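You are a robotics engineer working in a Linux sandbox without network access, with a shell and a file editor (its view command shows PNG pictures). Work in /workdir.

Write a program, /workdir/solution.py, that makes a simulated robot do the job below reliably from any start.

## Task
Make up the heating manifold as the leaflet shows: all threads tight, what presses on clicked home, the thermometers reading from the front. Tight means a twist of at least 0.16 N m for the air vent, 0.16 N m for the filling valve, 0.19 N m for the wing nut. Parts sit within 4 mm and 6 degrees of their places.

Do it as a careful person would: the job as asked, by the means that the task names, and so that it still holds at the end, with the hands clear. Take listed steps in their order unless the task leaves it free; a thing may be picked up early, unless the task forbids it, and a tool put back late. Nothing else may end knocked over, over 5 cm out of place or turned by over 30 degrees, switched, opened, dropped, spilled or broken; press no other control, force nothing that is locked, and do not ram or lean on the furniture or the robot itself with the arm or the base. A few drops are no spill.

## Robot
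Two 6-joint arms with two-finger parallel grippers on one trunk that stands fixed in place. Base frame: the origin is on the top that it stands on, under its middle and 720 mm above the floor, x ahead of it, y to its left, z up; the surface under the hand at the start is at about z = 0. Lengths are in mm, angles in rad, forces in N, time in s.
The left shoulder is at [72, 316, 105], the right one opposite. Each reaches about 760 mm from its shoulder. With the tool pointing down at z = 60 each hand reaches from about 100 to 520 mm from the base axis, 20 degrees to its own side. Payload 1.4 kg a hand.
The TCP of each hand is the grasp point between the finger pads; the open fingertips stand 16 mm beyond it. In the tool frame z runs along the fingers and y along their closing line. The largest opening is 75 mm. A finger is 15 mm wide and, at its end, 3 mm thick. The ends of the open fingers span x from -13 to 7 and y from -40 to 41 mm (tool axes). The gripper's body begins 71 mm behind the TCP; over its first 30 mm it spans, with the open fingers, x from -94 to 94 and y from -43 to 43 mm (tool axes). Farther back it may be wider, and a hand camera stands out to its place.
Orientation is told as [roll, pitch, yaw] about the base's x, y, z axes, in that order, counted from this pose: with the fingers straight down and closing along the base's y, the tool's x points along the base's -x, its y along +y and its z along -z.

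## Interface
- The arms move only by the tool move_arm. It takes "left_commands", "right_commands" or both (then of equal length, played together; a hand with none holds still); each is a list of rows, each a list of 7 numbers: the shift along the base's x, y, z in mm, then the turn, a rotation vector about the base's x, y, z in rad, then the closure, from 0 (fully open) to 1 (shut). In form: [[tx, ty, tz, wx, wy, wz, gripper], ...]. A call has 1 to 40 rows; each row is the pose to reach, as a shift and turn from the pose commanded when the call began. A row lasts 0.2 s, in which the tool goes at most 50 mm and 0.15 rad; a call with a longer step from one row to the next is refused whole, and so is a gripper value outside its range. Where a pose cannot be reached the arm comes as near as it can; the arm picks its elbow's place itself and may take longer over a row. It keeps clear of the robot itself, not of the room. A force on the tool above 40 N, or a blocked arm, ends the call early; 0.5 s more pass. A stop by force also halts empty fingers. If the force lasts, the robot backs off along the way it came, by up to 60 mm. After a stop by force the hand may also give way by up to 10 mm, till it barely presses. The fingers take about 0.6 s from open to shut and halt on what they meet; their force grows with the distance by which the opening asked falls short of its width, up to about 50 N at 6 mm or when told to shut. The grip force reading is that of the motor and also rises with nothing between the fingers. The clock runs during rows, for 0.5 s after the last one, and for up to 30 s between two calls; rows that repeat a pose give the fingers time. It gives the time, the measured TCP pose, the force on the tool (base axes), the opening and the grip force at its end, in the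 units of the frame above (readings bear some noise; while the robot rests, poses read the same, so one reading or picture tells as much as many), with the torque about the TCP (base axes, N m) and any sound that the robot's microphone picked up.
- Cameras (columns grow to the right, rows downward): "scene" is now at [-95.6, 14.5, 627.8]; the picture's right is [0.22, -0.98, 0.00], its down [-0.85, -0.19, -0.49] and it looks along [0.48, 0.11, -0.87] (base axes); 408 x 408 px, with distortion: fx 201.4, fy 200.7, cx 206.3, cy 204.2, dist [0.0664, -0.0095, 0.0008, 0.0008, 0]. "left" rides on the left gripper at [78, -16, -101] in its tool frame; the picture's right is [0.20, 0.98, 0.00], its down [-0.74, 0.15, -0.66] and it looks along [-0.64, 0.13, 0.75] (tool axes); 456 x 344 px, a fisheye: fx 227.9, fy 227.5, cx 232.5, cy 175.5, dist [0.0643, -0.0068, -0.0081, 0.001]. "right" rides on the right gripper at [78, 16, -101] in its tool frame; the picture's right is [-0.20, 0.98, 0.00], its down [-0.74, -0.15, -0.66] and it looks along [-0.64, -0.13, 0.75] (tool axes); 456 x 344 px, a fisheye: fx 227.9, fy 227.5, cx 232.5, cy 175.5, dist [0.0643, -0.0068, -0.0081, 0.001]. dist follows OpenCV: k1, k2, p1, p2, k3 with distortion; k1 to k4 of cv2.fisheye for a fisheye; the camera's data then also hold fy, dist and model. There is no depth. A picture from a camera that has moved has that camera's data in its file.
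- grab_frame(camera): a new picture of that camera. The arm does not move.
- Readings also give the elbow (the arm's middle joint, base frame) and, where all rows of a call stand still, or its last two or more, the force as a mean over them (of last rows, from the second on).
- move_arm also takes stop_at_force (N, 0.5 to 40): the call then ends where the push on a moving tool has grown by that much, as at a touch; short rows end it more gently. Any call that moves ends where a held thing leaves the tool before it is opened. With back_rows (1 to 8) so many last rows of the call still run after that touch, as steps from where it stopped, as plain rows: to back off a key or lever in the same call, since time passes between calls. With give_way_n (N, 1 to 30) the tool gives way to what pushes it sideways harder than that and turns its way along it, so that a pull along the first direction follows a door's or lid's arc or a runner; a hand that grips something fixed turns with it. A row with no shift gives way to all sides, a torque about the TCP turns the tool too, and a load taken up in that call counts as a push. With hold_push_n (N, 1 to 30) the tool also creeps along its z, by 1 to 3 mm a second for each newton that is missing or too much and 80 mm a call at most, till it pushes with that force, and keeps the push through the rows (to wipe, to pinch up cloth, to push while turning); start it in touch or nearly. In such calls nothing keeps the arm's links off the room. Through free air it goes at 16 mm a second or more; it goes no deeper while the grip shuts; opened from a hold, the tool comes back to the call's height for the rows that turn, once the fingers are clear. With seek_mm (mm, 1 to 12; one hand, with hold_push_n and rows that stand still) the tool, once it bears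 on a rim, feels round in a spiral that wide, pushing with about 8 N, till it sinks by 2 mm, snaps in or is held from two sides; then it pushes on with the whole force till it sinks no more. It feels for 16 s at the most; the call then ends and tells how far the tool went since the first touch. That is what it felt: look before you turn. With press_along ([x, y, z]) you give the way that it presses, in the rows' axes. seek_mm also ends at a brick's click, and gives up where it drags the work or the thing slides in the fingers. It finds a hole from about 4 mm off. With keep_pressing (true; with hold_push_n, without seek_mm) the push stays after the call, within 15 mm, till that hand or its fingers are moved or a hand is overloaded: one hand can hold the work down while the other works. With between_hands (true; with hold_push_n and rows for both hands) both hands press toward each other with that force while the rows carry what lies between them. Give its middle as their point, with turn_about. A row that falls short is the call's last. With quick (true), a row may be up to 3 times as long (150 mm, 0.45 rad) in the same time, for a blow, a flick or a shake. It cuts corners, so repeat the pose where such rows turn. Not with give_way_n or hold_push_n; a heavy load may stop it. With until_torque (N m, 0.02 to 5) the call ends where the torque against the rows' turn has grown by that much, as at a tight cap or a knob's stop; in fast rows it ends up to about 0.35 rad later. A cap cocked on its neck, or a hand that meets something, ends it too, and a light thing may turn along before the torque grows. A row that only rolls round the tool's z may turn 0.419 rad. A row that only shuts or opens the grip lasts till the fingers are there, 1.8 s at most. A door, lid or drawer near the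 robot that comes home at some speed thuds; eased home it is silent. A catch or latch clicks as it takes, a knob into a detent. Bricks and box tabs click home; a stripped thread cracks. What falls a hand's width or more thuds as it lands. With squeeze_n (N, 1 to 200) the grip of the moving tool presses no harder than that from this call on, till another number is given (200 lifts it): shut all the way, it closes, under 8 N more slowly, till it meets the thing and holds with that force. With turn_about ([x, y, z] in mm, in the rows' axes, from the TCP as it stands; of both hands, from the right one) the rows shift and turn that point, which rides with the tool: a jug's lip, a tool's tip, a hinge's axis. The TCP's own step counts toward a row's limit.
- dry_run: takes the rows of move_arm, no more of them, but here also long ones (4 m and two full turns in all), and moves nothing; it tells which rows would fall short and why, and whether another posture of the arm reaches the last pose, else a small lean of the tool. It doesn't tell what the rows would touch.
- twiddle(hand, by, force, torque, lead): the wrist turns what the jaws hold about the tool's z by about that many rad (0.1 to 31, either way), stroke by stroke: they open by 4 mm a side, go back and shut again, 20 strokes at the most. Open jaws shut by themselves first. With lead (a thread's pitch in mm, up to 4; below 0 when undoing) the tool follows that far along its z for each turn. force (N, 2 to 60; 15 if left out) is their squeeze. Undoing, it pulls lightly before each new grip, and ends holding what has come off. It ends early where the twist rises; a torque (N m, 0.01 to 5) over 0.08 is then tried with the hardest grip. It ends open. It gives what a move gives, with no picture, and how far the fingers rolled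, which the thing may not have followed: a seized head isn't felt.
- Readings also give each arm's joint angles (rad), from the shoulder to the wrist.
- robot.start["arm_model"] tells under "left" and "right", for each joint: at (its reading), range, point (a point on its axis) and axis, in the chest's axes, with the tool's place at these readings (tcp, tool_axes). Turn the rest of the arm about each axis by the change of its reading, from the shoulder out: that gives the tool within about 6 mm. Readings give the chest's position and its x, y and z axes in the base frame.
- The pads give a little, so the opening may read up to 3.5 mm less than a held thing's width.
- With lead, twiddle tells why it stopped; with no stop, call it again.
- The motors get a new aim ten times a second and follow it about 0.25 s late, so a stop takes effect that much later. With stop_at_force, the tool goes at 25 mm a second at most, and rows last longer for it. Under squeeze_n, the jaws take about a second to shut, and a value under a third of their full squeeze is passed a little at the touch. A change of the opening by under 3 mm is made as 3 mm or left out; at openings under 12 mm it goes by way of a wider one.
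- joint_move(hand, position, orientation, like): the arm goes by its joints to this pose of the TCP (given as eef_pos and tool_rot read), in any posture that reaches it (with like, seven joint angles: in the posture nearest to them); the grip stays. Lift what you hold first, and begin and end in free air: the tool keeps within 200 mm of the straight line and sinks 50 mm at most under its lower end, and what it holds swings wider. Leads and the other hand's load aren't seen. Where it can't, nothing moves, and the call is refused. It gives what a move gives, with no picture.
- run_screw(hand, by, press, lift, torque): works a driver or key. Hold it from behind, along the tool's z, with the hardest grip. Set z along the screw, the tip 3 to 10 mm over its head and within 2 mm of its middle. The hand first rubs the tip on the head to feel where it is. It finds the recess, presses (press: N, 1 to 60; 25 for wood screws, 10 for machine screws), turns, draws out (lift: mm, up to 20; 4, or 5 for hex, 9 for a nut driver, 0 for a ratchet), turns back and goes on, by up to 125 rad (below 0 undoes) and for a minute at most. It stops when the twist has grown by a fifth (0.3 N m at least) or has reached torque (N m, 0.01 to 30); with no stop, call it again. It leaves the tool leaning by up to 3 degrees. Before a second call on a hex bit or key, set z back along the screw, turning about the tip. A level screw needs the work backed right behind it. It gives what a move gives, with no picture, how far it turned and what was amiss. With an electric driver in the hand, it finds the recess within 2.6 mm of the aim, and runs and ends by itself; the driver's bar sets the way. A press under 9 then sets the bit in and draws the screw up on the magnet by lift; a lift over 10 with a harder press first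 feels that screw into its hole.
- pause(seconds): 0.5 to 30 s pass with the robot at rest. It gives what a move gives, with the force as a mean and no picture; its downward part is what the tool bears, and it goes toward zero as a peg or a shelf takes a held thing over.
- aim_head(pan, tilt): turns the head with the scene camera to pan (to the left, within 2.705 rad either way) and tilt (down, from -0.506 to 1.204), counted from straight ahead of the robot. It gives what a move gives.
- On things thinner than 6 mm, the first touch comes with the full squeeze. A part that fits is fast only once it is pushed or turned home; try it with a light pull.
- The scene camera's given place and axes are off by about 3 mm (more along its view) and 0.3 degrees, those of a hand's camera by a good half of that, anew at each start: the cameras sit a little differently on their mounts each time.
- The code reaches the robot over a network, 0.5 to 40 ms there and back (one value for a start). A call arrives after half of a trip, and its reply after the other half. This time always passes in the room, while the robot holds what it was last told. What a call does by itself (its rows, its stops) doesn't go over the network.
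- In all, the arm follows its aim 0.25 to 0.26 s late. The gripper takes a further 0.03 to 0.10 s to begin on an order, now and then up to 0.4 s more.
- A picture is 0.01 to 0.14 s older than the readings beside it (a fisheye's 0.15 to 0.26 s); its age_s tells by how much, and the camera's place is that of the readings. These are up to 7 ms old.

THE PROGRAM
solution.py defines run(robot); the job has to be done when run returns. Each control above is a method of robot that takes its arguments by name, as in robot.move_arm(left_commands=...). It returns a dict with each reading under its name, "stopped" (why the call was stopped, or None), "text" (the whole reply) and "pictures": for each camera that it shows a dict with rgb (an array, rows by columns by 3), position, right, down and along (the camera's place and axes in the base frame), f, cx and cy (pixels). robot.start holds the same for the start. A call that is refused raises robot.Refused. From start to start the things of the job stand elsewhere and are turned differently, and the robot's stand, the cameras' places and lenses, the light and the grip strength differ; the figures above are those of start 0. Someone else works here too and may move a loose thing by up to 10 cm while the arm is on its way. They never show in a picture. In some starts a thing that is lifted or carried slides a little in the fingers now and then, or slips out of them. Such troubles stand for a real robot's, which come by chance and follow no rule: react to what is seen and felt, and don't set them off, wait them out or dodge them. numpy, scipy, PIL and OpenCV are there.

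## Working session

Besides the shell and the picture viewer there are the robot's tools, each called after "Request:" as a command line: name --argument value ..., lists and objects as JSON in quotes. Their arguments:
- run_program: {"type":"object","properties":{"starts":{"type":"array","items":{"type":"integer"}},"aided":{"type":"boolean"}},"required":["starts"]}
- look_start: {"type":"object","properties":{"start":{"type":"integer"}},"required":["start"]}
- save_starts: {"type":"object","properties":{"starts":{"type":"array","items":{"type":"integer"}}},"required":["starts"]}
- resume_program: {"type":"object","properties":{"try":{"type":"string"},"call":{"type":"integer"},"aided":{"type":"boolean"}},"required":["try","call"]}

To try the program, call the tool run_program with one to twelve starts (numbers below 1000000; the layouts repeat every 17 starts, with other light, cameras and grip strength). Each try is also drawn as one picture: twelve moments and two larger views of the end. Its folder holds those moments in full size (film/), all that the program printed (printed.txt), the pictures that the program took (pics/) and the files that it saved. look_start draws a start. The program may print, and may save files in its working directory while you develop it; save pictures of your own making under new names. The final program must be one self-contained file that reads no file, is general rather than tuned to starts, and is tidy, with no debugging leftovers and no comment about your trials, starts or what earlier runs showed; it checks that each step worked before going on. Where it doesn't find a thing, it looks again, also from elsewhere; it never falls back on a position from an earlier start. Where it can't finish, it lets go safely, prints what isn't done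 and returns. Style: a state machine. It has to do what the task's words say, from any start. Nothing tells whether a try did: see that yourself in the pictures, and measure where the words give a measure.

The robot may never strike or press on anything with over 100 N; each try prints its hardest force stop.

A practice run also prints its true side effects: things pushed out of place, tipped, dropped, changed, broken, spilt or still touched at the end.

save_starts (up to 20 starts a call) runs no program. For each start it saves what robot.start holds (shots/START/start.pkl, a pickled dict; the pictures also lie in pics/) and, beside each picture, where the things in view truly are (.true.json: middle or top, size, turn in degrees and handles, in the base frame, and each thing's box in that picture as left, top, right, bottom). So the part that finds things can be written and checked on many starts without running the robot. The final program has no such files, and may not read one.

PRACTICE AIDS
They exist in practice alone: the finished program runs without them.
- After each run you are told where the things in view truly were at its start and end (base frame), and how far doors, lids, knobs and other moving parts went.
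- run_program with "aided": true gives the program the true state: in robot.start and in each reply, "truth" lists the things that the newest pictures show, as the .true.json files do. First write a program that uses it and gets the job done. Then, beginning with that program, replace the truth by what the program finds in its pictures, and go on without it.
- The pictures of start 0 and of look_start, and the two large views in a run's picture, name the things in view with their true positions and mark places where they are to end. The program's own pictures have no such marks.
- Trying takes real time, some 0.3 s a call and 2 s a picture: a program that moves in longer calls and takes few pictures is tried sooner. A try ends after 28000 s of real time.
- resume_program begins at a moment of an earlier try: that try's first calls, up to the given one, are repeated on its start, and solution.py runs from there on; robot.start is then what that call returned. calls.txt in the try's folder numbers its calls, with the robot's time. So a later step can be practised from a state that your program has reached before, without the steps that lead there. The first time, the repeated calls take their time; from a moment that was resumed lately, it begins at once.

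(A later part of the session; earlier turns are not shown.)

```bash
cd /workdir && cat src/a_geom.py src/b_shape.py src/c_parts.py
```

```text
"""Assembles a four-circuit heating manifold with two arms.

The job is a state machine (class Job) that walks through the steps of the leaflet. Every step is
look -> plan -> pick -> fit -> check. Parts are found and measured by fitting their solid models to the
pictures; moves are planned on an exact model of the arms and corrected with the hand cameras.
Lengths are in mm, angles in rad. A pose is a 4 x 4 matrix.
"""
import functools
import itertools
import math
from math import cos, pi, sin

import cv2
import numpy as np

# ---------------------------------------------------------------------------------------------- poses

EX, EY, EZ = np.eye(3)


def unit(v):
    v = np.asarray(v, float)
    return v / (np.linalg.norm(v, axis=-1, keepdims=True) + 1e-12)


def length(v):
    return float(np.linalg.norm(v))


def wrap(a, period=2 * pi):
    return (a + period / 2) % period - period / 2


def rotation(w):
    return cv2.Rodrigues(np.asarray(w, float).reshape(3, 1))[0]


def rotation_vector(R):
    s = np.array([R[2, 1] - R[1, 2], R[0, 2] - R[2, 0], R[1, 0] - R[0, 1]]) / 2
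    angle = math.atan2(length(s), (R[0, 0] + R[1, 1] + R[2, 2] - 1) / 2)
    if angle > 3.1:
        return cv2.Rodrigues(np.ascontiguousarray(R[:3, :3]))[0].ravel()
    return unit(s) * angle


def pose(p=(0, 0, 0), R=None):
    T = np.eye(4)
    T[:3, 3] = p
    if R is not None:
        T[:3, :3] = R
    return T


def shift(x=0.0, y=0.0, z=0.0):
    return pose((x, y, z))


def spin(axis, angle):
    return pose(R=rotation(np.asarray(axis, float) * angle))


def inverse(T):
    R = np.swapaxes(T[..., :3, :3], -1, -2)
    out = np.zeros_like(T)
    out[..., :3, :3] = R
    out[..., :3, 3] = -(R @ T[..., :3, 3:])[..., 0]
    out[..., 3, 3] = 1
    return out


def apply(T, points):
    return np.asarray(points, float) @ np.swapaxes(T[..., :3, :3], -1, -2) + (
        T[:3, 3] if T.ndim == 2 else T[..., None, :3, 3])


def nudged(T, step):
    """T shifted by step[:3] and turned about its own origin by step[3:], both in the outer axes."""
    return pose(T[:3, 3] + step[:3], rotation(step[3:]) @ T[:3, :3])


def difference(A, B):
    """The step that nudges B into A."""
    return np.r_[A[:3, 3] - B[:3, 3], rotation_vector(A[:3, :3] @ B[:3, :3].T)]


def heading(v):
    return math.atan2(v[1], v[0])


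def angle_between(a, b):
    return math.atan2(length(np.cross(a, b)), float(np.dot(a, b)))


def ramp(x, low, high):
    return np.clip((x - low) / (high - low), 0, 1)




def spread_out(points, count, apart=0.0):
    """At most count of the points, each as far as can be from those before it, and at least apart."""
    chosen, gap = [0], np.full(len(points), np.inf)
    while len(chosen) < count:
        gap = np.minimum(gap, np.linalg.norm(points - points[chosen[-1]], axis=1))
        if gap.max() <= apart:
            break
        chosen.append(int(np.argmax(gap)))
    return points[chosen]
# --------------------------------------------------------------------------------------- solid models

WOOD, RED, BLUE, BRASS, WHITE, DARK, STEEL, GREY, HAND, HOLE, ANY = range(11)
SIDES = 24


class Solid:
    """A convex piece of one colour, spanned by two rings of corners."""

    def __init__(self, low, high, colour, edges=True):
        self.low, self.high = np.array(low, float), np.array(high, float)
        self.colour, self.edges = colour, edges and colour != ANY

    def moved(self, T):
        return Solid(apply(T, self.low), apply(T, self.high), self.colour, self.edges)

    def planes(self):
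        low, high = self.low, self.high
        low2, high2 = np.roll(low, -1, 0), np.roll(high, -1, 0)
        normal = unit(np.vstack([np.cross(high2 - low, high - low2),
                                 np.cross(low, low2).sum(0), np.cross(high, high2).sum(0)]))
        on = np.vstack([(low + low2 + high + high2) / 4, low.mean(0), high.mean(0)])
        normal *= np.sign((normal * (on - on.mean(0))).sum(1))[:, None]
        return normal, (normal * on).sum(1)


def box(x0, x1, y0, y1, z0, z1, colour, edges=True):
    ring = [(x0, y0), (x1, y0), (x1, y1), (x0, y1)]
    return Solid([(x, y, z0) for x, y in ring], [(x, y, z1) for x, y in ring], colour, edges=edges)


def barrel(r, z0, z1, colour, top=None, x=0.0, y=0.0, sides=SIDES, edges=True):
    a = 2 * pi * np.arange(sides) / sides
    grow = 1.005 if sides > 8 else 1.0
    rings = [np.c_[x + k * grow * np.cos(a), y + k * grow * np.sin(a), np.full(sides, z)]
             for k, z in ((r, z0), (r if top is None else top, z1))]
    return Solid(*rings, colour, edges)


def prism(corners, axis, start, end, colour):
    """The polygon with these corners, drawn out along one of the three axes."""
    return Solid(*[np.insert(np.array(corners, float), axis, at, 1) for at in (start, end)], colour)


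def chamfered(a, b, c):
    return np.array([(a, b - c), (a - c, b), (c - a, b), (-a, b - c), (-a, c - b), (c - a, -b), (a - c, -b), (a, c - b)])


def moved(solids, T):
    return [s.moved(T) for s in solids]


class Shape:
    """A set of solids, prepared for ray casting, distance queries and edge fitting."""

    def __init__(self, solids, spacing=2.0):
        self.solids, self.spacing = solids, spacing
        self.colour = np.array([s.colour for s in solids], int)
        self.normal = np.zeros((len(solids), SIDES + 2, 3))
        self.offset = np.full((len(solids), SIDES + 2), 1e6)
        self.centre, self.radius = np.zeros((len(solids), 3)), np.zeros(len(solids))
        for i, s in enumerate(solids):
            normal, offset = s.planes()
            self.normal[i, :len(normal)], self.offset[i, :len(normal)] = normal, offset
            corners = np.vstack([s.low, s.high])
            self.centre[i] = corners.mean(0)
            self.radius[i] = np.linalg.norm(corners - self.centre[i], axis=1).max()
        self.corners = np.vstack([np.vstack([s.low, s.high]) for s in solids])
        self.low, self.high = self.corners.min(0), self.corners.max(0)
        self._edges = None

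    def edges(self):
        """Points along all edges: place, direction, the two faces' normals and the solid's number."""
        if self._edges is None:
            out = []
            for i, s in enumerate(self.solids):
                if not s.edges:
                    continue
                n, face = len(s.low), self.normal[i]
                k = np.arange(n)
                a = np.vstack([s.low, s.high, s.low])
                b = np.vstack([np.roll(s.low, -1, 0), np.roll(s.high, -1, 0), s.high])
                second = np.r_[np.full(n, n), np.full(n, n + 1), (k - 1) % n]
                count = np.maximum(1, np.round(np.linalg.norm(b - a, axis=1) / self.spacing)).astype(int)
                e = np.repeat(np.arange(3 * n), count)
                t = (np.arange(len(e)) - np.repeat(np.cumsum(count) - count, count) + 0.5) / count[e]
                out.append((a[e] + t[:, None] * (b - a)[e], unit(b - a)[e], face[e % n], face[second[e]],
                            np.full(len(e), i)))
            self._edges = [np.concatenate(column) for column in zip(*out)]
        return self._edges

    def skin(self, count, numbers=None):
        """Points spread evenly over the surface (of these solids), with their normals, colours and the area of each."""
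        faces = []
        for number in range(len(self.solids)) if numbers is None else numbers:
            s, normal = self.solids[number], self.normal[number]
            k, low, high = np.arange(len(s.low)), s.low, s.high
            low2, high2 = np.roll(low, -1, 0), np.roll(high, -1, 0)
            triangles = ((low, low2, high), (high, high2, low2),
                         (low, low2, 0 * low + low.mean(0)), (high, high2, 0 * high + high.mean(0)))
            faces.append((np.concatenate([np.stack(t, 1) for t in triangles]),
                          normal[np.r_[k, k, 0 * k + len(k), 0 * k + len(k) + 1]], np.full(4 * len(k), s.colour)))
        corner, normal, colour = (np.concatenate(column) for column in zip(*faces))
        area = np.linalg.norm(np.cross(corner[:, 1] - corner[:, 0], corner[:, 2] - corner[:, 0]), axis=1) / 2
        face = np.searchsorted(np.cumsum(area), (np.arange(count) + 0.5) / count * area.sum())
        point = np.einsum('nk,nkj->nj', np.random.default_rng(0).dirichlet(np.ones(3), count), corner[face])
        outer = self.distance(point + 0.03 * normal[face]) > 0.015
        return point[outer], normal[face[outer]], colour[face[outer]], area.sum() / count

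    def cast(self, origin, rays):
        """Distance to, and number of, the first solid that each unit ray meets (inf and -1 for none)."""
        to = self.centre - origin
        ray, solid = np.nonzero((to * to).sum(1) - np.maximum(rays @ to.T, 0) ** 2 < self.radius ** 2)
        depth, hit = np.full(len(rays), np.inf), np.full(len(rays), -1)
        if len(ray):
            rate = np.einsum('pfk,pk->pf', self.normal[solid], rays[ray]) + 1e-12
            t = (self.offset - self.normal @ origin)[solid] / rate
            enter, leave = np.where(rate < 0, t, -np.inf).max(1), np.where(rate > 0, t, np.inf).min(1)
            order = np.nonzero((enter < leave) & (enter > 0))[0]
            order = order[np.argsort(-enter[order])]
            depth[ray[order]], hit[ray[order]] = enter[order], solid[order]
        return depth, hit

    def distance(self, points, reach=30.0):
        """Signed distance of each point from the shape, near enough, and at most reach."""
        out = np.full(len(points), reach)
        near = np.nonzero(np.all((points > self.low - reach) & (points < self.high + reach), 1))[0]
        if len(near):
            p = points[near]
            square = (p * p).sum(1)[:, None] - 2 * p @ self.centre.T + (self.centre ** 2).sum(1)
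            point, solid = np.nonzero(square < (self.radius + reach) ** 2)
            d = (np.einsum('pfk,pk->pf', self.normal[solid], p[point]) - self.offset[solid]).max(1)
            np.minimum.at(out, near[point], d)
        return out




# ------------------------------------------------------------------------------ the parts and the hand
# A part's frame has its origin in the middle of its underside and z up, as it sits in the finished manifold.
# The manifold's frame lies on the table between the two bars, with x away from the robot.

PLATE_TOP, RAIL_TOP, STUD_TOP = 6.0, 23.0, 83.0
BAR_X, STUD_Y, END_Y, UNIT_X = 55.0, 120.0, 160.0, 114.3
CIRCUITS = (75.0, 25.0, -25.0, -75.0)
BAR_BOTTOM, BAR_TOP, BLOCK_TOP = 3.0, 39.0, 42.0
CLAMP_UNDER, CLAMP_TOP = 13.0, 17.0


def plate_solids():
    top = PLATE_TOP
    solids = [box(-90, 145, -150, 150, 0, top, GREY), box(30, 80, -100, 100, top, top + 0.1, RED),
              box(-80, -30, -100, 100, top, top + 0.1, BLUE)]
    for y in (-STUD_Y, STUD_Y):
        solids += [box(-84, 84, y - 10, y + 10, top, RAIL_TOP, DARK), barrel(4, RAIL_TOP, STUD_TOP, STEEL, y=y)]
        solids += [box(x - 3.5, x + 3.5, y - 10, y + 10, RAIL_TOP, 39.8, DARK) for x in (-78.4, -31.7, 31.7, 78.4)]
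    for s in (-1, 1):
        solids += [box(UNIT_X + 22.8 * s, UNIT_X + 25.5 * s, -58.5, 58.5, top, 12.3, DARK),
                   box(UNIT_X - 22.8, UNIT_X + 22.8, 55.8 * s, 58.5 * s, top, 12.3, DARK)]
    return solids


def bar_solids(colour, spigot):
    solids = [prism(chamfered(18, 18, 5) + (0, 21), 1, -133, 133, STEEL)]
    for s in (-1, 1):
        solids += [prism(chamfered(21, 21, 4.8) + (0, 21), 1, 133 * s, 181.7 * s, colour),
                   barrel(5.1, BLOCK_TOP, 51.7, BRASS, y=END_Y * s)]
    for y in CIRCUITS:
        solids += [barrel(spigot, BAR_TOP, 47.3, BRASS, y=y)]
        solids += moved([barrel(12.3, 18, 26, BRASS, sides=6), barrel(10.2, 26, 37.4, BRASS)],
                        shift(0, y, 21) @ spin(EY, -pi / 2))
    return solids + moved([barrel(14, 181.7, 200, BRASS, sides=6)], shift(z=21) @ spin(EX, -pi / 2))


def unit_solids():
    wall, top = (np.insert(chamfered(22 - e, 55 - e, 2), 2, z, 1) for e, z in ((0, 31.6), (1.1, 32.7)))
    return [prism(wall[:, :2], 2, 0, 31.6, WHITE), Solid(wall, top, WHITE), box(-8, 8, -40, 40, 32.7, 33, DARK)]


def clamp_solids():
    return [box(-78, 78, -10, 10, CLAMP_TOP - 0.4, CLAMP_TOP, DARK), barrel(5, CLAMP_TOP, CLAMP_TOP + 0.05, HOLE),
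            box(-77.9, 77.9, -9.9, 9.9, CLAMP_UNDER, CLAMP_TOP - 0.4, ANY)] + [
            box(x - 1, x + 1, -9.9, 9.9, 0, CLAMP_UNDER, ANY) for x in (-76.9, 76.9)]


def nut_solids():
    wing = np.array([(7, 1.3), (15.9, 4.7), (21.9, 14), (21.4, 20), (19.5, 22), (14.2, 21.6), (7, 10.2)])
    return [barrel(8.5, 0, 10.6, STEEL)] + [prism(wing * (s, 1), 0, -0.5, 0.5, STEEL) for s in (-1, 1)]


def turned(colour, *profile):
    """A round body whose outline runs through these pairs of radius and height."""
    return [barrel(r0, z0, z1, colour, top=r1) for (r0, z0), (r1, z1) in zip(profile, profile[1:])]


def thermometer_solids(colour):
    return ([barrel(10, 0, 10.8, ANY)] + turned(colour, (20, 10.8), (20, 24.4), (18.5, 25.9))
            + [barrel(17.3, 25.9, 26.1, WHITE)])


METER = turned(RED, (13.9, 0), (13.9, 16.4), (12, 18.3)) + [barrel(7.8, 18.3, 54, ANY), barrel(8.4, 54, 56.2, RED)]
ACTUATOR = ([barrel(17.8, 0, 9.7, GREY)] + turned(WHITE, (17.2, 9.7), (20, 12.4), (20, 42.8), (16.7, 46.1))
            + [barrel(10.5, 46.1, 49, BLUE)])
VALVE = [barrel(13.7, 0, 21.4, BRASS, sides=6), barrel(14.9, 23.6, 42.2, BLUE)]
VENT = ([barrel(13, 0, 12.4, BRASS, sides=6)] + turned(BRASS, (13.3, 12.4), (16.5, 15.6), (16.5, 47.1), (14.8, 48.8))
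        + [barrel(4.7, 48.8, 57, DARK)])
LEAFLET = Shape(moved([box(0, 303, -211, 211, -3, 0, WHITE)], spin(EY, -pi / 3)), 6)


def grasp(point, azimuth, tilt, depth):
    """The tool pose that has this point of a part between the pads, depth behind the fingertips."""
    return shift(*point) @ spin(EZ, azimuth) @ pose(R=TOOL_DOWN) @ spin(EY, tilt) @ shift(depth / 4 - 2, 0, depth - FINGERTIP)


class Kind:
    """One sort of part: its shape, how it can lie, where it can be held, and how it is joined.

    keys are points with a telling colour, patches its red and blue pieces. holds are (point, azimuth of the closing line, width, depth); the azimuth
    is None where the part is round. turns is the number of ways round that it may sit, entry how deep it goes onto
    its place, and lean the tilt of its axis when it lies on its side.
    """

    def __init__(self, name, count, solids, keys, holds, joint, turns, entry, lean=None, weight=0.6):
        self.name, self.count, self.keys, self.joint, self.entry = name, count, keys, joint, entry
        self.shape, self.weight = Shape(solids, 1.5 if lean else 2.5), weight
        self.size = self.shape.high - self.shape.low
        self.middle = np.array([0, 0, self.size[2] / 2])
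        self.skin = self.shape.skin(260)
        self.patches = [self.shape.skin(80, list(run)) for colour, run in
                        itertools.groupby(range(len(solids)), lambda k: solids[k].colour) if colour in (RED, BLUE)]
        self.round = holds[0][1] is None
        self.turns = np.array([spin(EZ, 2 * pi * k / turns) for k in range(turns)])
        self.alike = self.round and turns > 1
        self.rests = [np.eye(4)]
        if lean:
            lying = spin(EY, lean) @ shift(z=-self.middle[2])
            self.rests.append(shift(z=-apply(lying, self.shape.corners)[:, 2].min()) @ lying)
        self.hull = spread_out(np.vstack([self.shape.corners[::3], self.skin[0]]), 150, 7)
        self._list_grasps(holds)

    def _list_grasps(self, holds):
        """Tool poses in the part's frame. Those that differ only by a turn of a round part share a family.

        A loose grasp takes a lying part from any side; it is only good for moving it about on the bench.
        """
        rows, steps, around = [], 18 if len(self.rests) > 1 else 8, np.arange(24) * pi / 12
        for (point, azimuth, width, depth), k in itertools.product(holds, range(-steps, steps + 1)):
            family = len(rows)
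            for a in around if azimuth is None else (azimuth, azimuth + pi):
                G = grasp(point, a, k * pi / 24, depth)
                if self.round or self.shape.distance(apply(G, hand_balls('right', width + 5)[:, :3])).min() > 0:
                    rows.append((G, width, family if self.alike else len(rows), False))
        for rest, a, k in itertools.product(self.rests[1:], around, range(-7, 8)):
            hull, height = apply(rest, self.hull), apply(rest, self.middle)[2]
            width = 2 * np.abs(hull @ (-sin(a), cos(a), 0)).max()
            if width < OPEN - 10:
                rows.append((inverse(rest) @ grasp((0, 0, height), a, k * pi / 24, 6), width, len(rows), True))
        self.grasps, self.widths, family, self.loose = (np.array(column) for column in zip(*rows))
        self.family = np.unique(family, return_inverse=True)[1]

    def levelled(self, T):
        """The same pose, but for a turn about the part's own axis that can't be seen."""
        if abs(T[2, 2]) > 0.7 or not (self.round or T[2, 0] > 0):
            return T
        return T @ spin(EZ, math.atan2(-T[2, 1], -T[2, 0]) if self.round else pi)


SIDE = {'right': 1, 'left': -1}
OPEN = 75.0
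FINGERTIP = 15.0
FINGER = ((14.2, -3.2, 7.1, -0.3, 2.7), (7.5, -11.8, 6.7, 0.0, 4.0), (-11.1, -28.6, 6.7, 0.9, 6.3),
          (-44.2, -56.1, 7.2, 2.4, 17.8), (-68.0, -85.0, 10.0, 3.0, 23.0))
TOOL_DOWN = np.diag([-1.0, 1.0, -1.0])
CAMERA = np.array([86.0, 17.0, -110.0])


def finger_rings(opening, s):
    """Cross-sections of a finger; FINGER lists height, back, front, inner face and thickness of each."""
    return np.array([[(back, s * (opening / 2 + inner + t * thick), z), (front, s * (opening / 2 + inner + u * thick), z)][k]
                     for z, back, front, inner, thick in FINGER
                     for k, t, u in ((0, 0, 0), (1, 0, 0), (1, 0, 1), (0, 0.8, 0))]).reshape(-1, 4, 3)


@functools.lru_cache(None)
def hand_shape(opening):
    solids = [box(-94, 16, -46, 46, -95, -68, HAND, edges=False), barrel(30, -170, -95, HAND, x=-44, edges=False)]
    for s in (-1, 1):
        rings = finger_rings(opening, s)
        solids += [Solid(rings[k], rings[k + 1], HAND, edges=k < 3) for k in range(len(rings) - 1)]
    return Shape(solids)


@functools.lru_cache(None)
def hand_balls(hand, opening):
    """Balls (x, y, z, radius in the tool's frame) that stand for the hand in tests of clearance."""
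    balls = []
    for s in (-1, 1):
        rings = finger_rings(opening, s)
        for level in (0, 1, 1.4, 1.8, 2.2, 2.6, 3, 3.5, 4):
            k = min(int(level), 3)
            a, b, c, d = rings[k] + (level - k) * (rings[k + 1] - rings[k])
            across = np.linspace(0, 1, 2 if level < 1 else 3 if level < 2 else 4)[:, None]
            balls += [(*p, 0) for p in np.vstack([a + across * (b - a), d + across * (c - d)])]
    balls += [(x, y, -81, 12) for x in (-82, -42, -2) for y in (-32, 0, 32)]
    balls += [(-44, 0, z, 32) for z in (-115, -150)]
    lens = CAMERA * (1, SIDE[hand], 1)
    balls += [(*lens, 19)] + [(*(lens + t * ((-14, 0, -125) - lens)), 9) for t in (0.35, 0.65)]
    return np.array(balls)


def bar_kind(name, colour, spigot):
    return Kind(name, 1, bar_solids(colour, spigot), [((0, y, 21), colour) for y in (-157, 157)],
                [((0, 0, 21), pi / 2, 36, 8)], 'lay', 1, 19, weight=6.8)


def thermometer_kind(name, colour):
    return Kind(name, 1, thermometer_solids(colour), [((0, 0, 26), WHITE)], [((0, 0, 19), None, 40, 8)], 'press', 1, 10)


KINDS = {kind.name: kind for kind in (
    bar_kind('red bar', RED, 7.5), bar_kind('blue bar', BLUE, 11.7),
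    Kind('control unit', 1, unit_solids(), [((0, 0, 33), DARK)], [((0, 0, 22), pi / 2, 44, 10)], 'press', 2, 7, weight=2.2),
    Kind('clamp', 2, clamp_solids(), [((0, 0, 17), DARK)], [((0, 0, 15), 0, 20, 8)], 'lay', 2, 24),
    Kind('actuator', 4, ACTUATOR, [((0, 0, 27), WHITE)], [((0, 0, 28), None, 40, 9)], 'press', 24, 9, 1.58),
    thermometer_kind('red thermometer', RED), thermometer_kind('blue thermometer', BLUE),
    Kind('air vent', 1, VENT, [((0, 0, 30), BRASS)], [((0, 0, 31), None, 33, 9)], 'screw', 24, 10, 1.58),
    Kind('filling valve', 1, VALVE, [((0, 0, 33), BLUE)], [((0, 0, 32), None, 30, 8)], 'screw', 24, 10, pi / 2),
    Kind('flow meter', 4, METER, [((0, 0, 9), RED)], [((0, 0, 12.5), None, 28, 7)], 'press', 24, 9, 1.71),
    Kind('wing nut', 2, nut_solids(), [((0, 0, 5), STEEL)], [((0, 0, 16), 0, 44, 5), ((0, 0, 7), pi / 2, 17, 5)],
         'screw', 24, 20, pi / 2))}
```

```bash
cd /workdir && cat src/d_vision.py src/e_kin.py
```

```text
# --------------------------------------------------------------------------------------------- vision


class Picture:
    """One camera picture with its lens model and, per pixel, how well it suits each colour."""

    def __init__(self, data):
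        self.rgb = np.ascontiguousarray(data['rgb'], np.float32)
        self.fisheye = data.get('model') == 'fisheye'
        self.focal = np.array([data['f'], data.get('fy', data['f'])])
        self.middle = np.array([data['cx'], data['cy']])
        self.dist = np.r_[np.asarray(data.get('dist', []), float), np.zeros(5)]
        u, _, vt = np.linalg.svd(np.array([data['right'], data['down'], data['along']], float).T)
        self.pose = pose(data['position'], u @ vt)
        self.size = np.array(self.rgb.shape[1::-1])
        self.hand, self.arm, self.q, self.opening = [], None, None, None
        self.suits = self._colours()

    def update(self):
        """For a hand's camera: takes its true pose, and that of the hand before it, from what is known of the arm."""
        self.pose = self.arm.tool(self.q) @ self.arm.mount
        self.hand = [(hand_shape(round(self.opening)), inverse(self.arm.mount))]

    def _colours(self):
        r, g, b = np.log(cv2.GaussianBlur(self.rgb, (0, 0), 0.6) + 8).transpose(2, 0, 1)
        u, v, light = r - g, b - g, (r + g + b) / 3
        wood = (u > 0.07) & (u < 0.32) & (v < -0.06) & (v > -0.36) & (light > 4.4) & (r < 5.55)
        usual = np.median(np.c_[u[wood], v[wood], light[wood]], 0) if wood.sum() > 1500 else (0.17, -0.17, 5.0)
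        clipped, yellow = ramp(r, 5.53, 5.56), ramp(v / usual[1], 0.2, 0.5)
        u, v, level = u - usual[0] + 0.17, v - usual[1] - 0.17, usual[2]
        red = ramp(u + 0.35 * np.minimum(v, 0), 0.25, 0.45)
        blue = ramp(v - u, 0.35, 0.6)
        brass = ramp(-v, 0.33, 0.52) * (1 - red)
        plain = np.clip(1 - red - blue - brass, 0, 1)
        warm, dim = np.maximum(ramp(u - v, 0.14, 0.27), clipped * yellow), ramp(level - light, 0.35, 0.7)
        neutral = plain * (1 - warm)
        suits = np.zeros(self.rgb.shape[:2] + (ANY + 1,), np.float32)
        for colour, value in ((WOOD, plain * warm), (RED, red), (BLUE, blue), (BRASS, brass), (STEEL, neutral),
                              (GREY, neutral), (WHITE, neutral * (1 - 0.6 * dim)), (HAND, plain * dim), (HOLE, 0.7),
                              (DARK, neutral * ramp(level - light, 0.1, 0.45))):
            suits[..., colour] = value
        return suits

    def pixels(self, p):
        """Pixels of points given in the camera's axes."""
        d, x, y, z = self.dist, p[..., 0], p[..., 1], p[..., 2]
        if self.fisheye:
            r = np.hypot(x, y) + 1e-9
            a = np.minimum(np.arctan2(r, z), 1.5)
            s = a * a
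            k = a * (1 + s * (d[0] + s * (d[1] + s * (d[2] + s * d[3])))) / r
            x, y = x * k, y * k
        else:
            z = np.maximum(z, 0.45 * np.hypot(x, y))
            x, y = x / z, y / z
            s = x * x + y * y
            k = 1 + s * (d[0] + s * (d[1] + s * d[4]))
            x, y = (x * k + 2 * d[2] * x * y + d[3] * (s + 2 * x * x), y * k + d[2] * (s + 2 * y * y) + 2 * d[3] * x * y)
        return np.stack([x, y], -1) * self.focal + self.middle

    def rays(self, uv):
        """Unit rays, in the camera's axes, through the given pixels."""
        goal = (np.asarray(uv, float) - self.middle) / self.focal
        guess = goal.copy()
        for _ in range(6):
            if self.fisheye:
                a = np.linalg.norm(guess, axis=-1, keepdims=True) + 1e-9
                ray = np.concatenate([guess * np.sin(a) / a, np.cos(a)], -1)
            else:
                ray = unit(np.concatenate([guess, np.ones_like(guess[..., :1])], -1))
            guess += 0.87 * (goal - (self.pixels(ray) - self.middle) / self.focal)
        return ray

    def inside(self, uv, rim=3):
        ok = np.all((uv > rim) & (uv < self.size - 1 - rim), -1)
        return ok & (np.linalg.norm(uv - self.size / 2, axis=-1) < 246 - rim) if self.fisheye else ok

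    def suit(self, uv, colour):
        x, y = (np.clip(np.rint(uv[..., k]).astype(int), 0, self.size[k] - 1) for k in (0, 1))
        return self.suits[y, x, colour]

    def colour_at(self, uv):
        grid = np.ascontiguousarray(uv, np.float32)
        return cv2.remap(self.rgb, grid[..., 0], grid[..., 1], cv2.INTER_LINEAR, borderMode=cv2.BORDER_REPLICATE)


def first_hit(bodies, rays):
    """Depth and colour of what each ray from the camera meets first; bodies are (shape, pose in the camera)."""
    depth, colour = np.full(len(rays), np.inf), np.full(len(rays), -1)
    for shape, T in bodies:
        d, solid = shape.cast(inverse(T)[:3, 3], rays @ T[:3, :3])
        nearer = d < depth
        depth[nearer], colour[nearer] = d[nearer], shape.colour[solid[nearer]]
    return depth, colour


def outline(picture, shape, T, others, ground):
    """The edge points of a shape at T (camera axes) that should show, with the colours inside and outside."""
    point, along, face_a, face_b, solid = shape.edges()
    sight = point - inverse(T)[:3, 3]
    a, b = (face_a * sight).sum(1), (face_b * sight).sum(1)
    index = np.nonzero(a * b < 0)[0]
    p = apply(T, point[index])
    uv = picture.pixels(p)
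    tangent = picture.pixels(p + 0.2 * along[index] @ T[:3, :3].T) - uv
    normal = unit(tangent[:, ::-1] * (1, -1))
    outward = unit(np.cross(p, along[index] @ T[:3, :3].T))
    outward *= np.sign((outward * ((face_a + face_b)[index] @ T[:3, :3].T)).sum(1))[:, None]
    normal *= np.sign((normal * (picture.pixels(p + 0.2 * outward) - uv)).sum(1))[:, None]
    reach = np.linalg.norm(p, axis=1)
    density = np.linalg.norm(tangent, axis=1) / 0.2 * shape.spacing
    keep = picture.inside(uv) & (density > 0.25)
    index, p, normal, outward, reach, density = (v[keep] for v in (index, p, normal, outward, reach, density))
    bodies, step = [(shape, T)] + others, outward * (reach / picture.focal[0])[:, None]
    depth, colour = first_hit(bodies, unit(np.concatenate([p - 0.3 * step, p + 0.6 * step, p - 2.2 * step, p + 2.2 * step])))
    depth, colour = depth.reshape(4, -1), colour.reshape(4, -1)
    own = shape.colour[solid[index]]
    colour[colour < 0] = ground
    keep = ((colour[0] == own) & (depth[0] > reach - 6) & (depth[1] > reach - 4) & (colour[1] != own)
            & (colour[2] == own) & (colour[3] == colour[1]) & (colour[1] != HAND))
    return index[keep], normal[keep], own[keep], colour[1][keep], np.minimum(density[keep] / 3, 1)


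def find_edges(picture, uv, normal, inner, outer, span):
    """Along each normal, the offset (pixels) and quality of the colour step that suits the two colours best."""
    offsets = np.arange(-span - 2, span + 2.1, 0.5)
    line = uv[:, None] + offsets[None, :, None] * normal[:, None]
    side = (normal[:, ::-1] * (1, -1))[:, None]
    rgb = (picture.colour_at(line - side) + picture.colour_at(line) + picture.colour_at(line + side)) / 3
    slope = np.linalg.norm(rgb[:, 4:] - rgb[:, :-4], axis=2) + np.linalg.norm(rgb[:, 3:-1] - rgb[:, 1:-3], axis=2)
    left, mid, right = slope[:, 1:-3], slope[:, 2:-2], slope[:, 3:-1]
    a, b = picture.suit(line, inner[:, None]), picture.suit(line, outer[:, None])
    evidence = np.clip(np.maximum(a[:, :-8] - a[:, 8:], b[:, 8:] - b[:, :-8]), 0, 1)
    evidence = (0.15 + evidence) * (0.3 + 0.7 * a[:, :-8]) / 1.15
    quality = (mid >= left) * (mid > right) * evidence * mid / (mid + 40)
    centres = offsets[4:-4]
    best = np.argmax(quality * np.exp(-0.5 * (centres / (0.7 * span)) ** 2), 1)
    rows = np.arange(len(uv))
    left, mid, right = left[rows, best], mid[rows, best], right[rows, best]
    fine = 0.25 * (right - left) / np.maximum(2 * mid - left - right, 1e-6)
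    return centres[best] + np.clip(fine, -0.25, 0.25) + 0.15, quality[rows, best]


class Fit:
    """A fitted pose, its covariance, and the share of the model's edges that were found on it."""

    def __init__(self, T, cov, support, count):
        self.pose, self.cov, self.support, self.count = T, cov, support, count


def fit_edges(picture, shape, T, prior, others=(), ground=WOOD, spans=(10, 6, 4, 2.5, 2), anchor=None, riders=()):
    """Fits the pose T (camera axes) of a shape to the picture's edges.

    prior is the information matrix of the step from anchor to the result. others stand still in the camera's
    axes and riders move with the shape; both only hide edges or lie behind them.
    """
    anchor = T if anchor is None else anchor
    fit = Fit(T, np.linalg.inv(prior), 0.0, 0)
    for span in spans:
        around = list(others) + [(s, T @ P) for s, P in riders]
        index, normal, inner, outer, density = outline(picture, shape, T, around, ground)
        if len(index) < 6:
            return Fit(T, fit.cov, 0.0, 0)
        point = shape.edges()[0][index]
        uv = picture.pixels(apply(T, point))
        offset, quality = find_edges(picture, uv, normal, inner, outer, span)
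        found = uv + normal * offset[:, None]
        for scale in (0.6 * span, 0.4 * span, 0.25 * span, 0.25 * span):
            p = apply(T, point)
            uv = picture.pixels(p)
            miss = ((found - uv) * normal).sum(1)
            rate = np.stack([((picture.pixels(p + 0.1 * e) - uv) * normal).sum(1) / 0.1 for e in np.eye(3)], 1)
            J = np.c_[rate, np.cross(p - T[:3, 3], rate)]
            weight = density * quality / (1 + (miss / scale) ** 2) ** 2 / max(0.5, 0.3 * span) ** 2
            cov = np.linalg.inv(J.T @ (J * weight[:, None]) + prior)
            T = nudged(T, cov @ (J.T @ (weight * miss) - prior @ difference(T, anchor)))
        good = (np.abs(miss) < 1.0) & (quality > 0.08)
        fit = Fit(T, cov, float(density @ good / density.sum()), float(density @ good))
        fit.edges = index, normal, found, quality * density, inner, outer
    return fit


def fit_widely(picture, shape, starts, prior, others, spans, anchor=None):
    """The best of the fits from several poses; the first is kept unless another is clearly better."""
    best = None
    for T in starts:
        fit = fit_edges(picture, shape, T, prior, others, spans=spans, anchor=anchor)
        if best is None or fit.support * fit.count > 1.15 * best.support * best.count:
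            best = fit
        if best.support > 0.85 and best.count > 30:
            break
    return best


def information(spread, R=np.eye(3), lever=(0, 0, 0)):
    """Information matrix of a pose whose six spreads are given in the axes R, for the point lever from its origin."""
    B = np.kron(np.eye(2), R.T)
    B[:3, 3:] = R.T @ np.cross(lever, np.eye(3))
    return B.T @ np.diag(1 / np.asarray(spread, float) ** 2) @ B


# ----------------------------------------------------------------------------------------- kinematics

LOWEST = np.array([-2.583, -1.535, 0.30, -1.535, 0.035, -2.059])
HIGHEST = np.array([3.019, 2.059, 3.054, 1.535, 3.106, 2.059])
UPPER_ARM, FOREARM, CRANK = 264.0, math.hypot(245, 60), math.atan2(60, 245)
WRIST, TOOL, TOOL_OFFSET, CHEST = 74.0, 166.2, 44.0, 105.1


def arm_base(hand):
    return np.array([60.0, -300.0 * SIDE[hand], CHEST])


def forward(hand, q, links=False):
    """Tool poses for joint angles (..., 6); with links, also shoulder, elbow and the two wrist centres."""
    side, q = SIDE[hand], np.moveaxis(np.asarray(q, float), -1, 0)[..., None]
    radial = np.cos(q[0]) * EX + np.sin(side * q[0]) * EY
    across = np.cos(q[0]) * EY - np.sin(side * q[0]) * EX

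    def leaning(angle):
        return np.sin(angle) * radial + np.cos(angle) * EZ

    pitch, swing, roll = q[1] + q[2] + q[3], side * (pi / 2 - q[4]), side * q[5]
    shoulder = arm_base(hand) + 20 * radial
    elbow = shoulder + UPPER_ARM * leaning(q[1])
    knuckle = elbow + FOREARM * leaning(q[1] + q[2] - CRANK)
    wrist = knuckle + WRIST * leaning(pitch)
    z, x = np.cos(swing) * leaning(pitch) + np.sin(swing) * across, leaning(pitch + pi / 2)
    x = np.cos(roll) * x + np.sin(roll) * np.cross(z, x)
    T = np.zeros(z.shape[:-1] + (4, 4))
    T[..., :3, :] = np.stack([x, np.cross(z, x), z, wrist + TOOL * z + TOOL_OFFSET * x], -1)
    T[..., 3, 3] = 1
    return (T, np.stack([shoulder, elbow, knuckle, wrist], -2)) if links else T


def backward(hand, T):
    """Joint angles for tool poses (..., 4, 4); a pose out of reach gives an elbow angle beyond its range."""
    side, x, z = SIDE[hand], T[..., :3, 0], T[..., :3, 2]
    w = T[..., :3, 3] - TOOL * z - TOOL_OFFSET * x - arm_base(hand)
    turn = np.arctan2(w[..., 1], w[..., 0])
    c, s = np.cos(turn), np.sin(turn)
    swing = np.arcsin(np.clip(c * z[..., 1] - s * z[..., 0], -1, 1))
    pitch = np.arctan2(c * z[..., 0] + s * z[..., 1], z[..., 2]) % (2 * pi)
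    u, v = np.hypot(w[..., 0], w[..., 1]) - 20 - WRIST * np.sin(pitch), w[..., 2] - WRIST * np.cos(pitch)
    bend = np.arccos(np.clip((u * u + v * v - UPPER_ARM ** 2 - FOREARM ** 2) / (2 * UPPER_ARM * FOREARM), -1, 1))
    lift = np.arctan2(u, v) - np.arctan2(FOREARM * np.sin(bend), UPPER_ARM + FOREARM * np.cos(bend))
    x0 = np.stack([np.cos(pitch) * c, np.cos(pitch) * s, -np.sin(pitch)], -1)
    roll = np.arctan2((x * np.cross(z, x0)).sum(-1), (x * x0).sum(-1))
    return np.stack([side * turn, lift, bend + CRANK, pitch - lift - bend - CRANK, pi / 2 - side * swing, side * roll], -1)


def leeway(q):
    """How far the nearest joint is from the end of its range."""
    return np.minimum(q - LOWEST, HIGHEST - q).min(-1)


def jacobian(hand, q):
    """Shift of the TCP and turn of the tool for a unit step of each joint."""
    T = forward(hand, q + np.vstack([np.zeros(6), np.eye(6) * 1e-5]))
    return np.array([difference(step, T[0]) for step in T[1:]]).T / 1e-5
```

```bash
cd /workdir && cat src/f_arm.py
```

```text
# ---------------------------------------------------------------------------------------------- an arm

STIFFNESS = np.array([80e3, 80e3, 80e3, 10e3, 10e3, 10e3])
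FLEX = np.array([1.0, 1.2, 2.5, 5.0, 5.0, 5.0]) * 1e-6
FRICTION = np.array([0.005, 0.008, 0.019, 0.0215, 0.0185, 0.0145])
SCATTER = np.array([0.0013, 0.008, 0.008, 0.003, 0.0022, 0.0025])
PLAY = np.array([0.0025, 0.0015, 0.001, 0.001, 0.001, 0.0015])
USUAL_ERROR = np.r_[np.zeros(6), 0, 0, -4, 0, -0.018, 0, 0.005, 0.008, 0.008]
ERROR_SPREAD = np.r_[0.012, 0.015, 0.02, 0.05, 0.035, 0.05, 10, 10, 4, 0.01, 0.008, 0.012, 0.004, 0.008, 0.006]


class Trouble(Exception):
    """A step didn't go as planned; the state machine decides how to go on."""


def reported_pose(reply, hand):
    roll, pitch, yaw = reply[hand + '_tool_rot']
    return pose(reply[hand + '_eef_pos'], rotation(yaw * EZ) @ rotation(pitch * EY) @ rotation(roll * EX) @ TOOL_DOWN)


def roll_pitch_yaw(T):
    R = T[:3, :3] @ TOOL_DOWN
    return [math.atan2(R[2, 1], R[2, 2]), -math.asin(R[2, 0]), math.atan2(R[1, 0], R[0, 0])]


class Arm:
    """One arm: its readings, the error of those readings, and moves that allow for the joints' friction.

    Joint angles are as the motors read them; tool poses are true ones. error holds the joints' offsets, the shift
    and turn of the trunk, and the sag of three joints.
    """

    def __init__(self, robot, hand):
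        self.robot, self.hand = robot, hand
        self.error, self.sense = USUAL_ERROR.copy(), np.zeros(6)
        self.mount = self.told_mount = inverse(reported_pose(robot.start, hand)) @ Picture(robot.start['pictures'][hand]).pose
        self.q = self.aim = backward(hand, reported_pose(robot.start, hand))
        self.opening, self.adrift = OPEN, True
        self.load, self.held = None, None
        self.note(robot.start)

    def note(self, reply, aims=()):
        """Takes in the readings after a call that led through these aims."""
        q = backward(self.hand, reported_pose(reply, self.hand))
        middle, band = self.aim_for(q, 0) - q, self.friction(q)
        for aim in aims:
            step = np.clip(self.q, aim - middle - band, aim - middle + band) - self.q
            self.sense, self.q = np.clip(self.sense + step / PLAY, -1, 1), self.q + step
        if not len(aims):
            self.sense = np.clip(self.sense + (q - self.q) / PLAY, -1, 1)
        self.q, self.reply = q, reply
        self.width, self.force = reply[self.hand + '_width'], np.array(reply[self.hand + '_force'])

    @staticmethod
    def deviation(q, error):
        fore, pitch = np.sin(q[..., 1] + q[..., 2] - CRANK), np.sin(q[..., 1:4].sum(-1))
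        sag = np.zeros_like(q)
        sag[..., 1:4] = error[12:] * np.stack([np.sin(q[..., 1]) + 0.6 * fore, fore + 0.33 * pitch, pitch], -1)
        return error[:6] + sag

    def slackened(self):
        """The joint angles less the play that the last movement has left and the flex under the load."""
        return self.q - PLAY * self.sense - FLEX * self.bearing(self.q)

    def tool(self, q=None, error=None, links=False):
        q, error = self.slackened() if q is None else q, self.error if error is None else error
        T, centres = forward(self.hand, q + self.deviation(q, error), True)
        trunk = self.trunk(error)
        return (trunk @ T, apply(trunk, centres)) if links else trunk @ T

    @staticmethod
    def trunk(error):
        return nudged(shift(z=CHEST), error[6:12]) @ shift(z=-CHEST)

    def joints(self, T):
        q = backward(self.hand, inverse(self.trunk(self.error)) @ T)
        return q - self.deviation(q, self.error)

    def near_joints(self, T):
        """Joint angles that put the TCP at T, with the tool leaning outward where the wrist can't bend far enough."""
        T = np.array(T)
        for _ in range(5):
            q = self.joints(T)
            excess = np.clip(np.maximum(q[..., 3] - HIGHEST[3] + 0.07, 0.2 * (LOWEST[2] + 0.07 - q[..., 2])), 0, 0.3)
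            turn = SIDE[self.hand] * q[..., 0]
            axis = np.cross(np.stack([np.sin(turn), -np.cos(turn), 0 * turn], -1)[..., None, :], -np.eye(3))
            lean = 0.6 * excess[..., None, None]
            T[..., :3, :3] = (np.eye(3) + np.sin(lean) * axis + (1 - np.cos(lean)) * axis @ axis) @ T[..., :3, :3]
        return self.joints(T)

    def rows(self, aims, opening, step=44.0):
        """Rows for move_arm that lead from the present aim through these aims, and the aim of each row."""
        dense = [self.aim]
        for goal in aims:
            for count in itertools.count(1):
                piece = np.linspace(dense[-1], goal, count + 1)
                T = forward(self.hand, piece)
                if (np.linalg.norm(np.diff(T[:, :3, 3], axis=0), axis=1).max() < step
                        and np.linalg.norm(np.diff(T[:, :3, :3], axis=0), axis=(1, 2)).max() < step / 230):
                    break
            dense += list(piece[1:])
        T = forward(self.hand, np.array(dense))
        steps = np.array([difference(A, T[0]) for A in T])
        for before, step in zip(steps, steps[1:]):
            if length(step[3:] - before[3:]) > pi:
                step[3:] -= 2 * pi * unit(step[3:])
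        return [[*map(float, step), 1 - opening / OPEN] for step in steps[1:]], dense[1:]

    def send(self, aims, opening=None, rest=0, step=44.0, **options):
        """Leads the motors' aim through the given joint angles, then lets rest rows pass."""
        self.opening = self.opening if opening is None else float(np.clip(opening, 0, OPEN))
        aims = [np.clip(q, LOWEST + 0.004, HIGHEST - 0.004) for q in aims]
        aims += aims[-1:] * rest
        sounds = ''
        while aims:
            rows, aims = self.rows(aims, self.opening, step)
            count = next((k for k, row in enumerate(rows) if k == 40 or length(row[3:6]) > 2.9), len(rows))
            self.note(self.robot.move_arm(**{self.hand + '_commands': rows[:count]}, **options), aims[:count])
            sounds += self.reply['text']
            if self.reply['stopped'] or 'short' in self.reply['text']:
                self.aim, self.adrift = self.q, True
                raise Trouble(f"the {self.hand} arm was stopped ({self.reply['stopped'] or 'it fell short'})")
            self.aim, aims = aims[count - 1], aims[count:]
        return sounds

    def would_pass(self, path):
        """Whether the robot's own guard lets the arm follow this path."""
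        rows = self.rows(path, self.opening, 70.0)[0]
        rows = rows[::-1][::math.ceil(len(rows) / 40)][::-1]
        try:
            return 'short' not in self.robot.dry_run(**{self.hand + '_commands': rows})['text']
        except self.robot.Refused:
            return False

    def anchor(self):
        """In free air: makes the motors' aim a known one again."""
        if self.adrift:
            aim = np.clip(self.aim_for(self.q, 0), LOWEST + 0.02, HIGHEST - 0.02)
            T = forward(self.hand, aim)
            self.note(self.robot.joint_move(hand=self.hand, position=T[:3, 3].tolist(), orientation=roll_pitch_yaw(T)))
            self.aim, self.adrift = aim, False

    def torques(self, q, force, point, torque=(0, 0, 0)):
        """The joints' torques (N mm) with which the tool exerts a force at this point of its own, and a torque."""
        lever = forward(self.hand, q)[:3, :3] @ point
        return jacobian(self.hand, q).T @ np.r_[force, np.cross(lever, force) + torque]

    def lead(self, q, force, point, torque=(0, 0, 0)):
        """How far the aim must run ahead of q for the tool to exert them without moving."""
        return self.torques(q, force, point, torque) * (1 / STIFFNESS + FLEX)

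    def bearing(self, q):
        """The joints' torques that carry the load."""
        if self.load is None:
            return np.zeros(6)
        return self.torques(q, self.load.kind.weight * EZ, apply(self.held, self.load.kind.middle))

    def friction(self, q):
        """How far each joint lags behind its aim; at the shoulder this grows with the weight that it bears."""
        weight = abs(sin(q[1]) + 0.6 * sin(q[1] + q[2] - CRANK) + 0.2 * sin(q[1:4].sum()))
        return FRICTION + np.eye(6)[1] * 0.016 * weight

    def aim_for(self, q, way):
        """The aim that brings the joints to q when they move this way (-1, 0 or 1 each)."""
        band = self.friction(q)
        return q + self.bearing(q) / STIFFNESS + way * band - 0.2 * (band - FRICTION)

    def follow(self, path, opening=None, rest=3, step=44.0, exact=False):
        """Moves along a path of postures, each joint's aim running ahead by its lag; exact takes that up before each leg."""
        aims, last, way = [], self.q, np.zeros(6)
        for q in path:
            q = q + FLEX * self.bearing(q)
            before, way = way, np.where(np.abs(q - last) > 0.004, np.sign(q - last), 0)
            aims += [self.aim_for(last, 0.8 * way)] * (exact and (way != before).any()) + [self.aim_for(q, way)]
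            last = q
        return self.send(aims, opening, rest, step)

    def jog(self, steps, extra=0.0):
        """A small move of some joints, while the others stay at rest in the middle of their friction."""
        start, way = self.q, np.sign(steps)
        count = int(np.abs(steps).max() / 0.012) + 2
        return self.send([self.aim_for(start + t * steps, way * min(1.0, 0.75 + t)) + t * way * extra
                          for t in np.linspace(0, 1, count)], rest=3)

    def raised(self, q, heights):
        """The postures with the TCP at these heights straight above that of q; only shoulder and wrist move."""
        start, postures = forward(self.hand, q)[:3, 3], np.tile(q, (len(heights), 1))
        outward = unit((start - arm_base(self.hand)) * (1, 1, 0))
        for _ in range(4):
            T, centres = forward(self.hand, postures, True)
            miss = start + np.outer(heights, EZ) - T[:, :3, 3]
            shoulder, knuckle = (T[:, :3, 3] - centres[:, k] for k in (0, 2))
            postures[:, 1] -= miss[:, 2] / np.maximum(shoulder @ outward, 90)
            miss = start - forward(self.hand, postures)[:, :3, 3]
            postures[:, 3] -= miss @ outward / np.maximum(-knuckle[:, 2], 150)
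            postures[:, 3] = np.minimum(postures[:, 3], max(q[3], HIGHEST[3] - 0.04))
        return postures

    def correction(self, goal, point, slack):
        """Joint steps that bring the tool to goal, and the miss that remains if only the shoulder moves.

        point is the tool's point that matters most, slack what may be missed there (3 shifts, 3 turns). The shoulder
        is always free, as it makes the last way down; other joints move only where that is worth their scatter.
        """
        lowered, offset = self.slackened(), shift(*point)
        for _ in range(3):
            lowered[1] += (goal @ offset - self.tool(lowered) @ offset)[2, 3] / self.sink(lowered, point)
        T = self.tool(lowered)
        J = jacobian(self.hand, lowered)
        J[:3] += np.cross(J[3:].T, T[:3, :3] @ point).T
        miss = difference(goal @ offset, T @ offset)
        A, b, best = J / slack[:, None], miss / slack, (np.inf, None)
        for mask in itertools.product((0, 1), (1,), (0, 1), (0, 1), (0, 1), (0, 1)):
            steps = np.linalg.solve((A.T @ A) * np.outer(mask, mask) + np.eye(6) * 50, (A.T @ b) * mask)
            noise = (np.delete(A, 2, 0) * SCATTER * mask)[:, [0, 2, 3, 4, 5]]
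            cost = length(b - A @ steps) ** 2 + (noise ** 2).sum() + 0.15 * sum(mask)
            best = min(best, (cost, steps), key=lambda pair: pair[0])
        return best[1] + lowered - self.slackened(), miss

    def sink(self, q, point):
        """How far a point of the tool moves up for a unit step of the shoulder."""
        T, centres = forward(self.hand, q, True)
        return -max(float((apply(T, point) - centres[0]) @ unit(centres[0] - arm_base(self.hand))), 60.0)

    def approach(self, goal, point, slack, above, opening=None):
        """From over goal, comes straight down till the tool is this far above it."""
        q, height = self.slackened() + self.correction(goal, point, slack)[0], (self.tool() - goal)[2, 3]
        self.follow(self.raised(q, np.linspace(height, above, int(abs(height - above) / 15) + 2)), opening, step=14.0, exact=True)

    def rise(self, height, opening=None):
        heights = np.linspace(0, height, int(height / 12) + 2)[1:]
        self.follow(self.raised(self.slackened(), heights), opening, step=16.0, exact=True)

    def steer(self, goal, point, slack, tries=6):
        """Trims the posture until lowering the shoulder alone leads to goal. Gives the miss that remains."""
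        extra = np.zeros(6)
        for _ in range(tries):
            steps, miss = self.correction(goal, point, slack)
            steps[1], start = 0, self.q
            if not steps.any() or length(miss / slack) < 1:
                return miss
            self.jog(steps + PLAY * (np.sign(steps) - self.sense) * (steps != 0), extra)
            log('     jog', steps * 1000, (self.q - start) * 1000)
            stuck = (steps != 0) & ((self.q - start) * np.sign(steps) < 0.4 * np.abs(steps))
            extra = np.where(stuck, extra + 0.18 * FRICTION, extra / 2)
        return self.correction(goal, point, slack)[1]

    def lower(self, height, point, within=1.5):
        """Lowers a point of the tool to this height with the shoulder alone; gives how far above it stays."""
        for attempt in range(3):
            above = apply(self.tool(), point)[2] - height
            if above < within or attempt == 2:
                return above
            self.jog(np.eye(6)[1] * above / -self.sink(self.q, point), 0.005 * attempt)
            log('     lower', above, '->', apply(self.tool(), point)[2] - height)

    def grip(self, opening, **options):
        return self.send([self.aim_for(self.q, 0)], opening, rest=3, **options)

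    def look(self):
        """A picture from the hand's camera, with the camera's true pose and the hand's own shape."""
        picture = Picture(self.robot.grab_frame(camera=self.hand)['pictures'][self.hand])
        self.q = backward(self.hand, picture.pose @ inverse(self.told_mount))
        picture.arm, picture.q, picture.opening = self, self.slackened(), self.width
        picture.update()
        return picture

    def find_mount(self, pictures):
        """Measures where the camera really sits on the hand, from how it sees the fingers."""
        steps = []
        for picture in pictures:
            shape, T = picture.hand[0]
            fit = fit_edges(picture, shape, T, information([2.5] * 3 + [0.003] * 3), ground=ANY, spans=(12, 8, 5, 3, 2))
            if fit.support > 0.7:
                steps.append(difference(inverse(fit.pose), self.mount))
        if steps:
            self.mount = nudged(self.mount, np.median(steps, 0))


class Calibration:
    """Fits the errors of both arms' readings to what their cameras have seen.

    sightings are (picture, Fit) of the plate. landmarks are parts at rest, each with the height of its middle and a
    list of (picture, ray); the rays must meet at that height. The arms share all errors but the joints' offsets.
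    """

    def __init__(self, arms):
        self.arms, self.sightings, self.landmarks = arms, [], []
        self.usual, self.spread = (np.r_[v[:6], v] for v in (USUAL_ERROR, ERROR_SPREAD))
        self.errors = self.usual.copy()

    def share(self, arm, errors):
        first = 6 * self.arms.index(arm)
        return np.r_[errors[first:first + 6], errors[12:]]

    def solve(self, plate):
        steps = self.spread * 1e-3
        for _ in range(3):
            @functools.lru_cache(None)
            def cameras(view):
                return np.array([view.arm.tool(view.q, self.share(view.arm, self.errors + step))
                                 for step in (0, *np.diag(steps))]) @ view.arm.mount

            terms = []
            for view, fit in self.sightings:
                seen = inverse(cameras(view)) @ plate
                J = np.array([difference(T, seen[0]) for T in seen[1:]]).T / steps
                spread = 4 * fit.cov + J[:, :12] @ J[:, :12].T * 0.0015 ** 2 + np.diag([0.2] * 3 + [6e-6] * 3)
                terms.append((J, difference(fit.pose, seen[0]), np.linalg.inv(spread)))
            for height, views in self.landmarks:
                T = np.array([cameras(view) for view, _ in views])
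                rays = np.einsum('neij,nj->nei', T[..., :3, :3], np.array([ray for _, ray in views]))
                p = (T[..., :3, 3] + rays * (height - T[..., 2:3, 3]) / rays[..., 2:])[..., :2]
                for spot in p - p.mean(0):
                    terms.append(((spot[1:] - spot[0]).T / steps, -spot[0], np.eye(2) / 1.3 ** 2))
            matrix = np.diag(1 / self.spread ** 2)
            vector = matrix @ (self.usual - self.errors)
            for J, miss, weight in terms:
                weight = weight / max(1.0, math.sqrt(miss @ weight @ miss / len(miss)) / 2)
                matrix, vector = matrix + J.T @ weight @ J, vector + J.T @ weight @ miss
            self.errors = self.errors + np.linalg.solve(matrix, vector)
        for arm in self.arms:
            arm.error = self.share(arm, self.errors)
```

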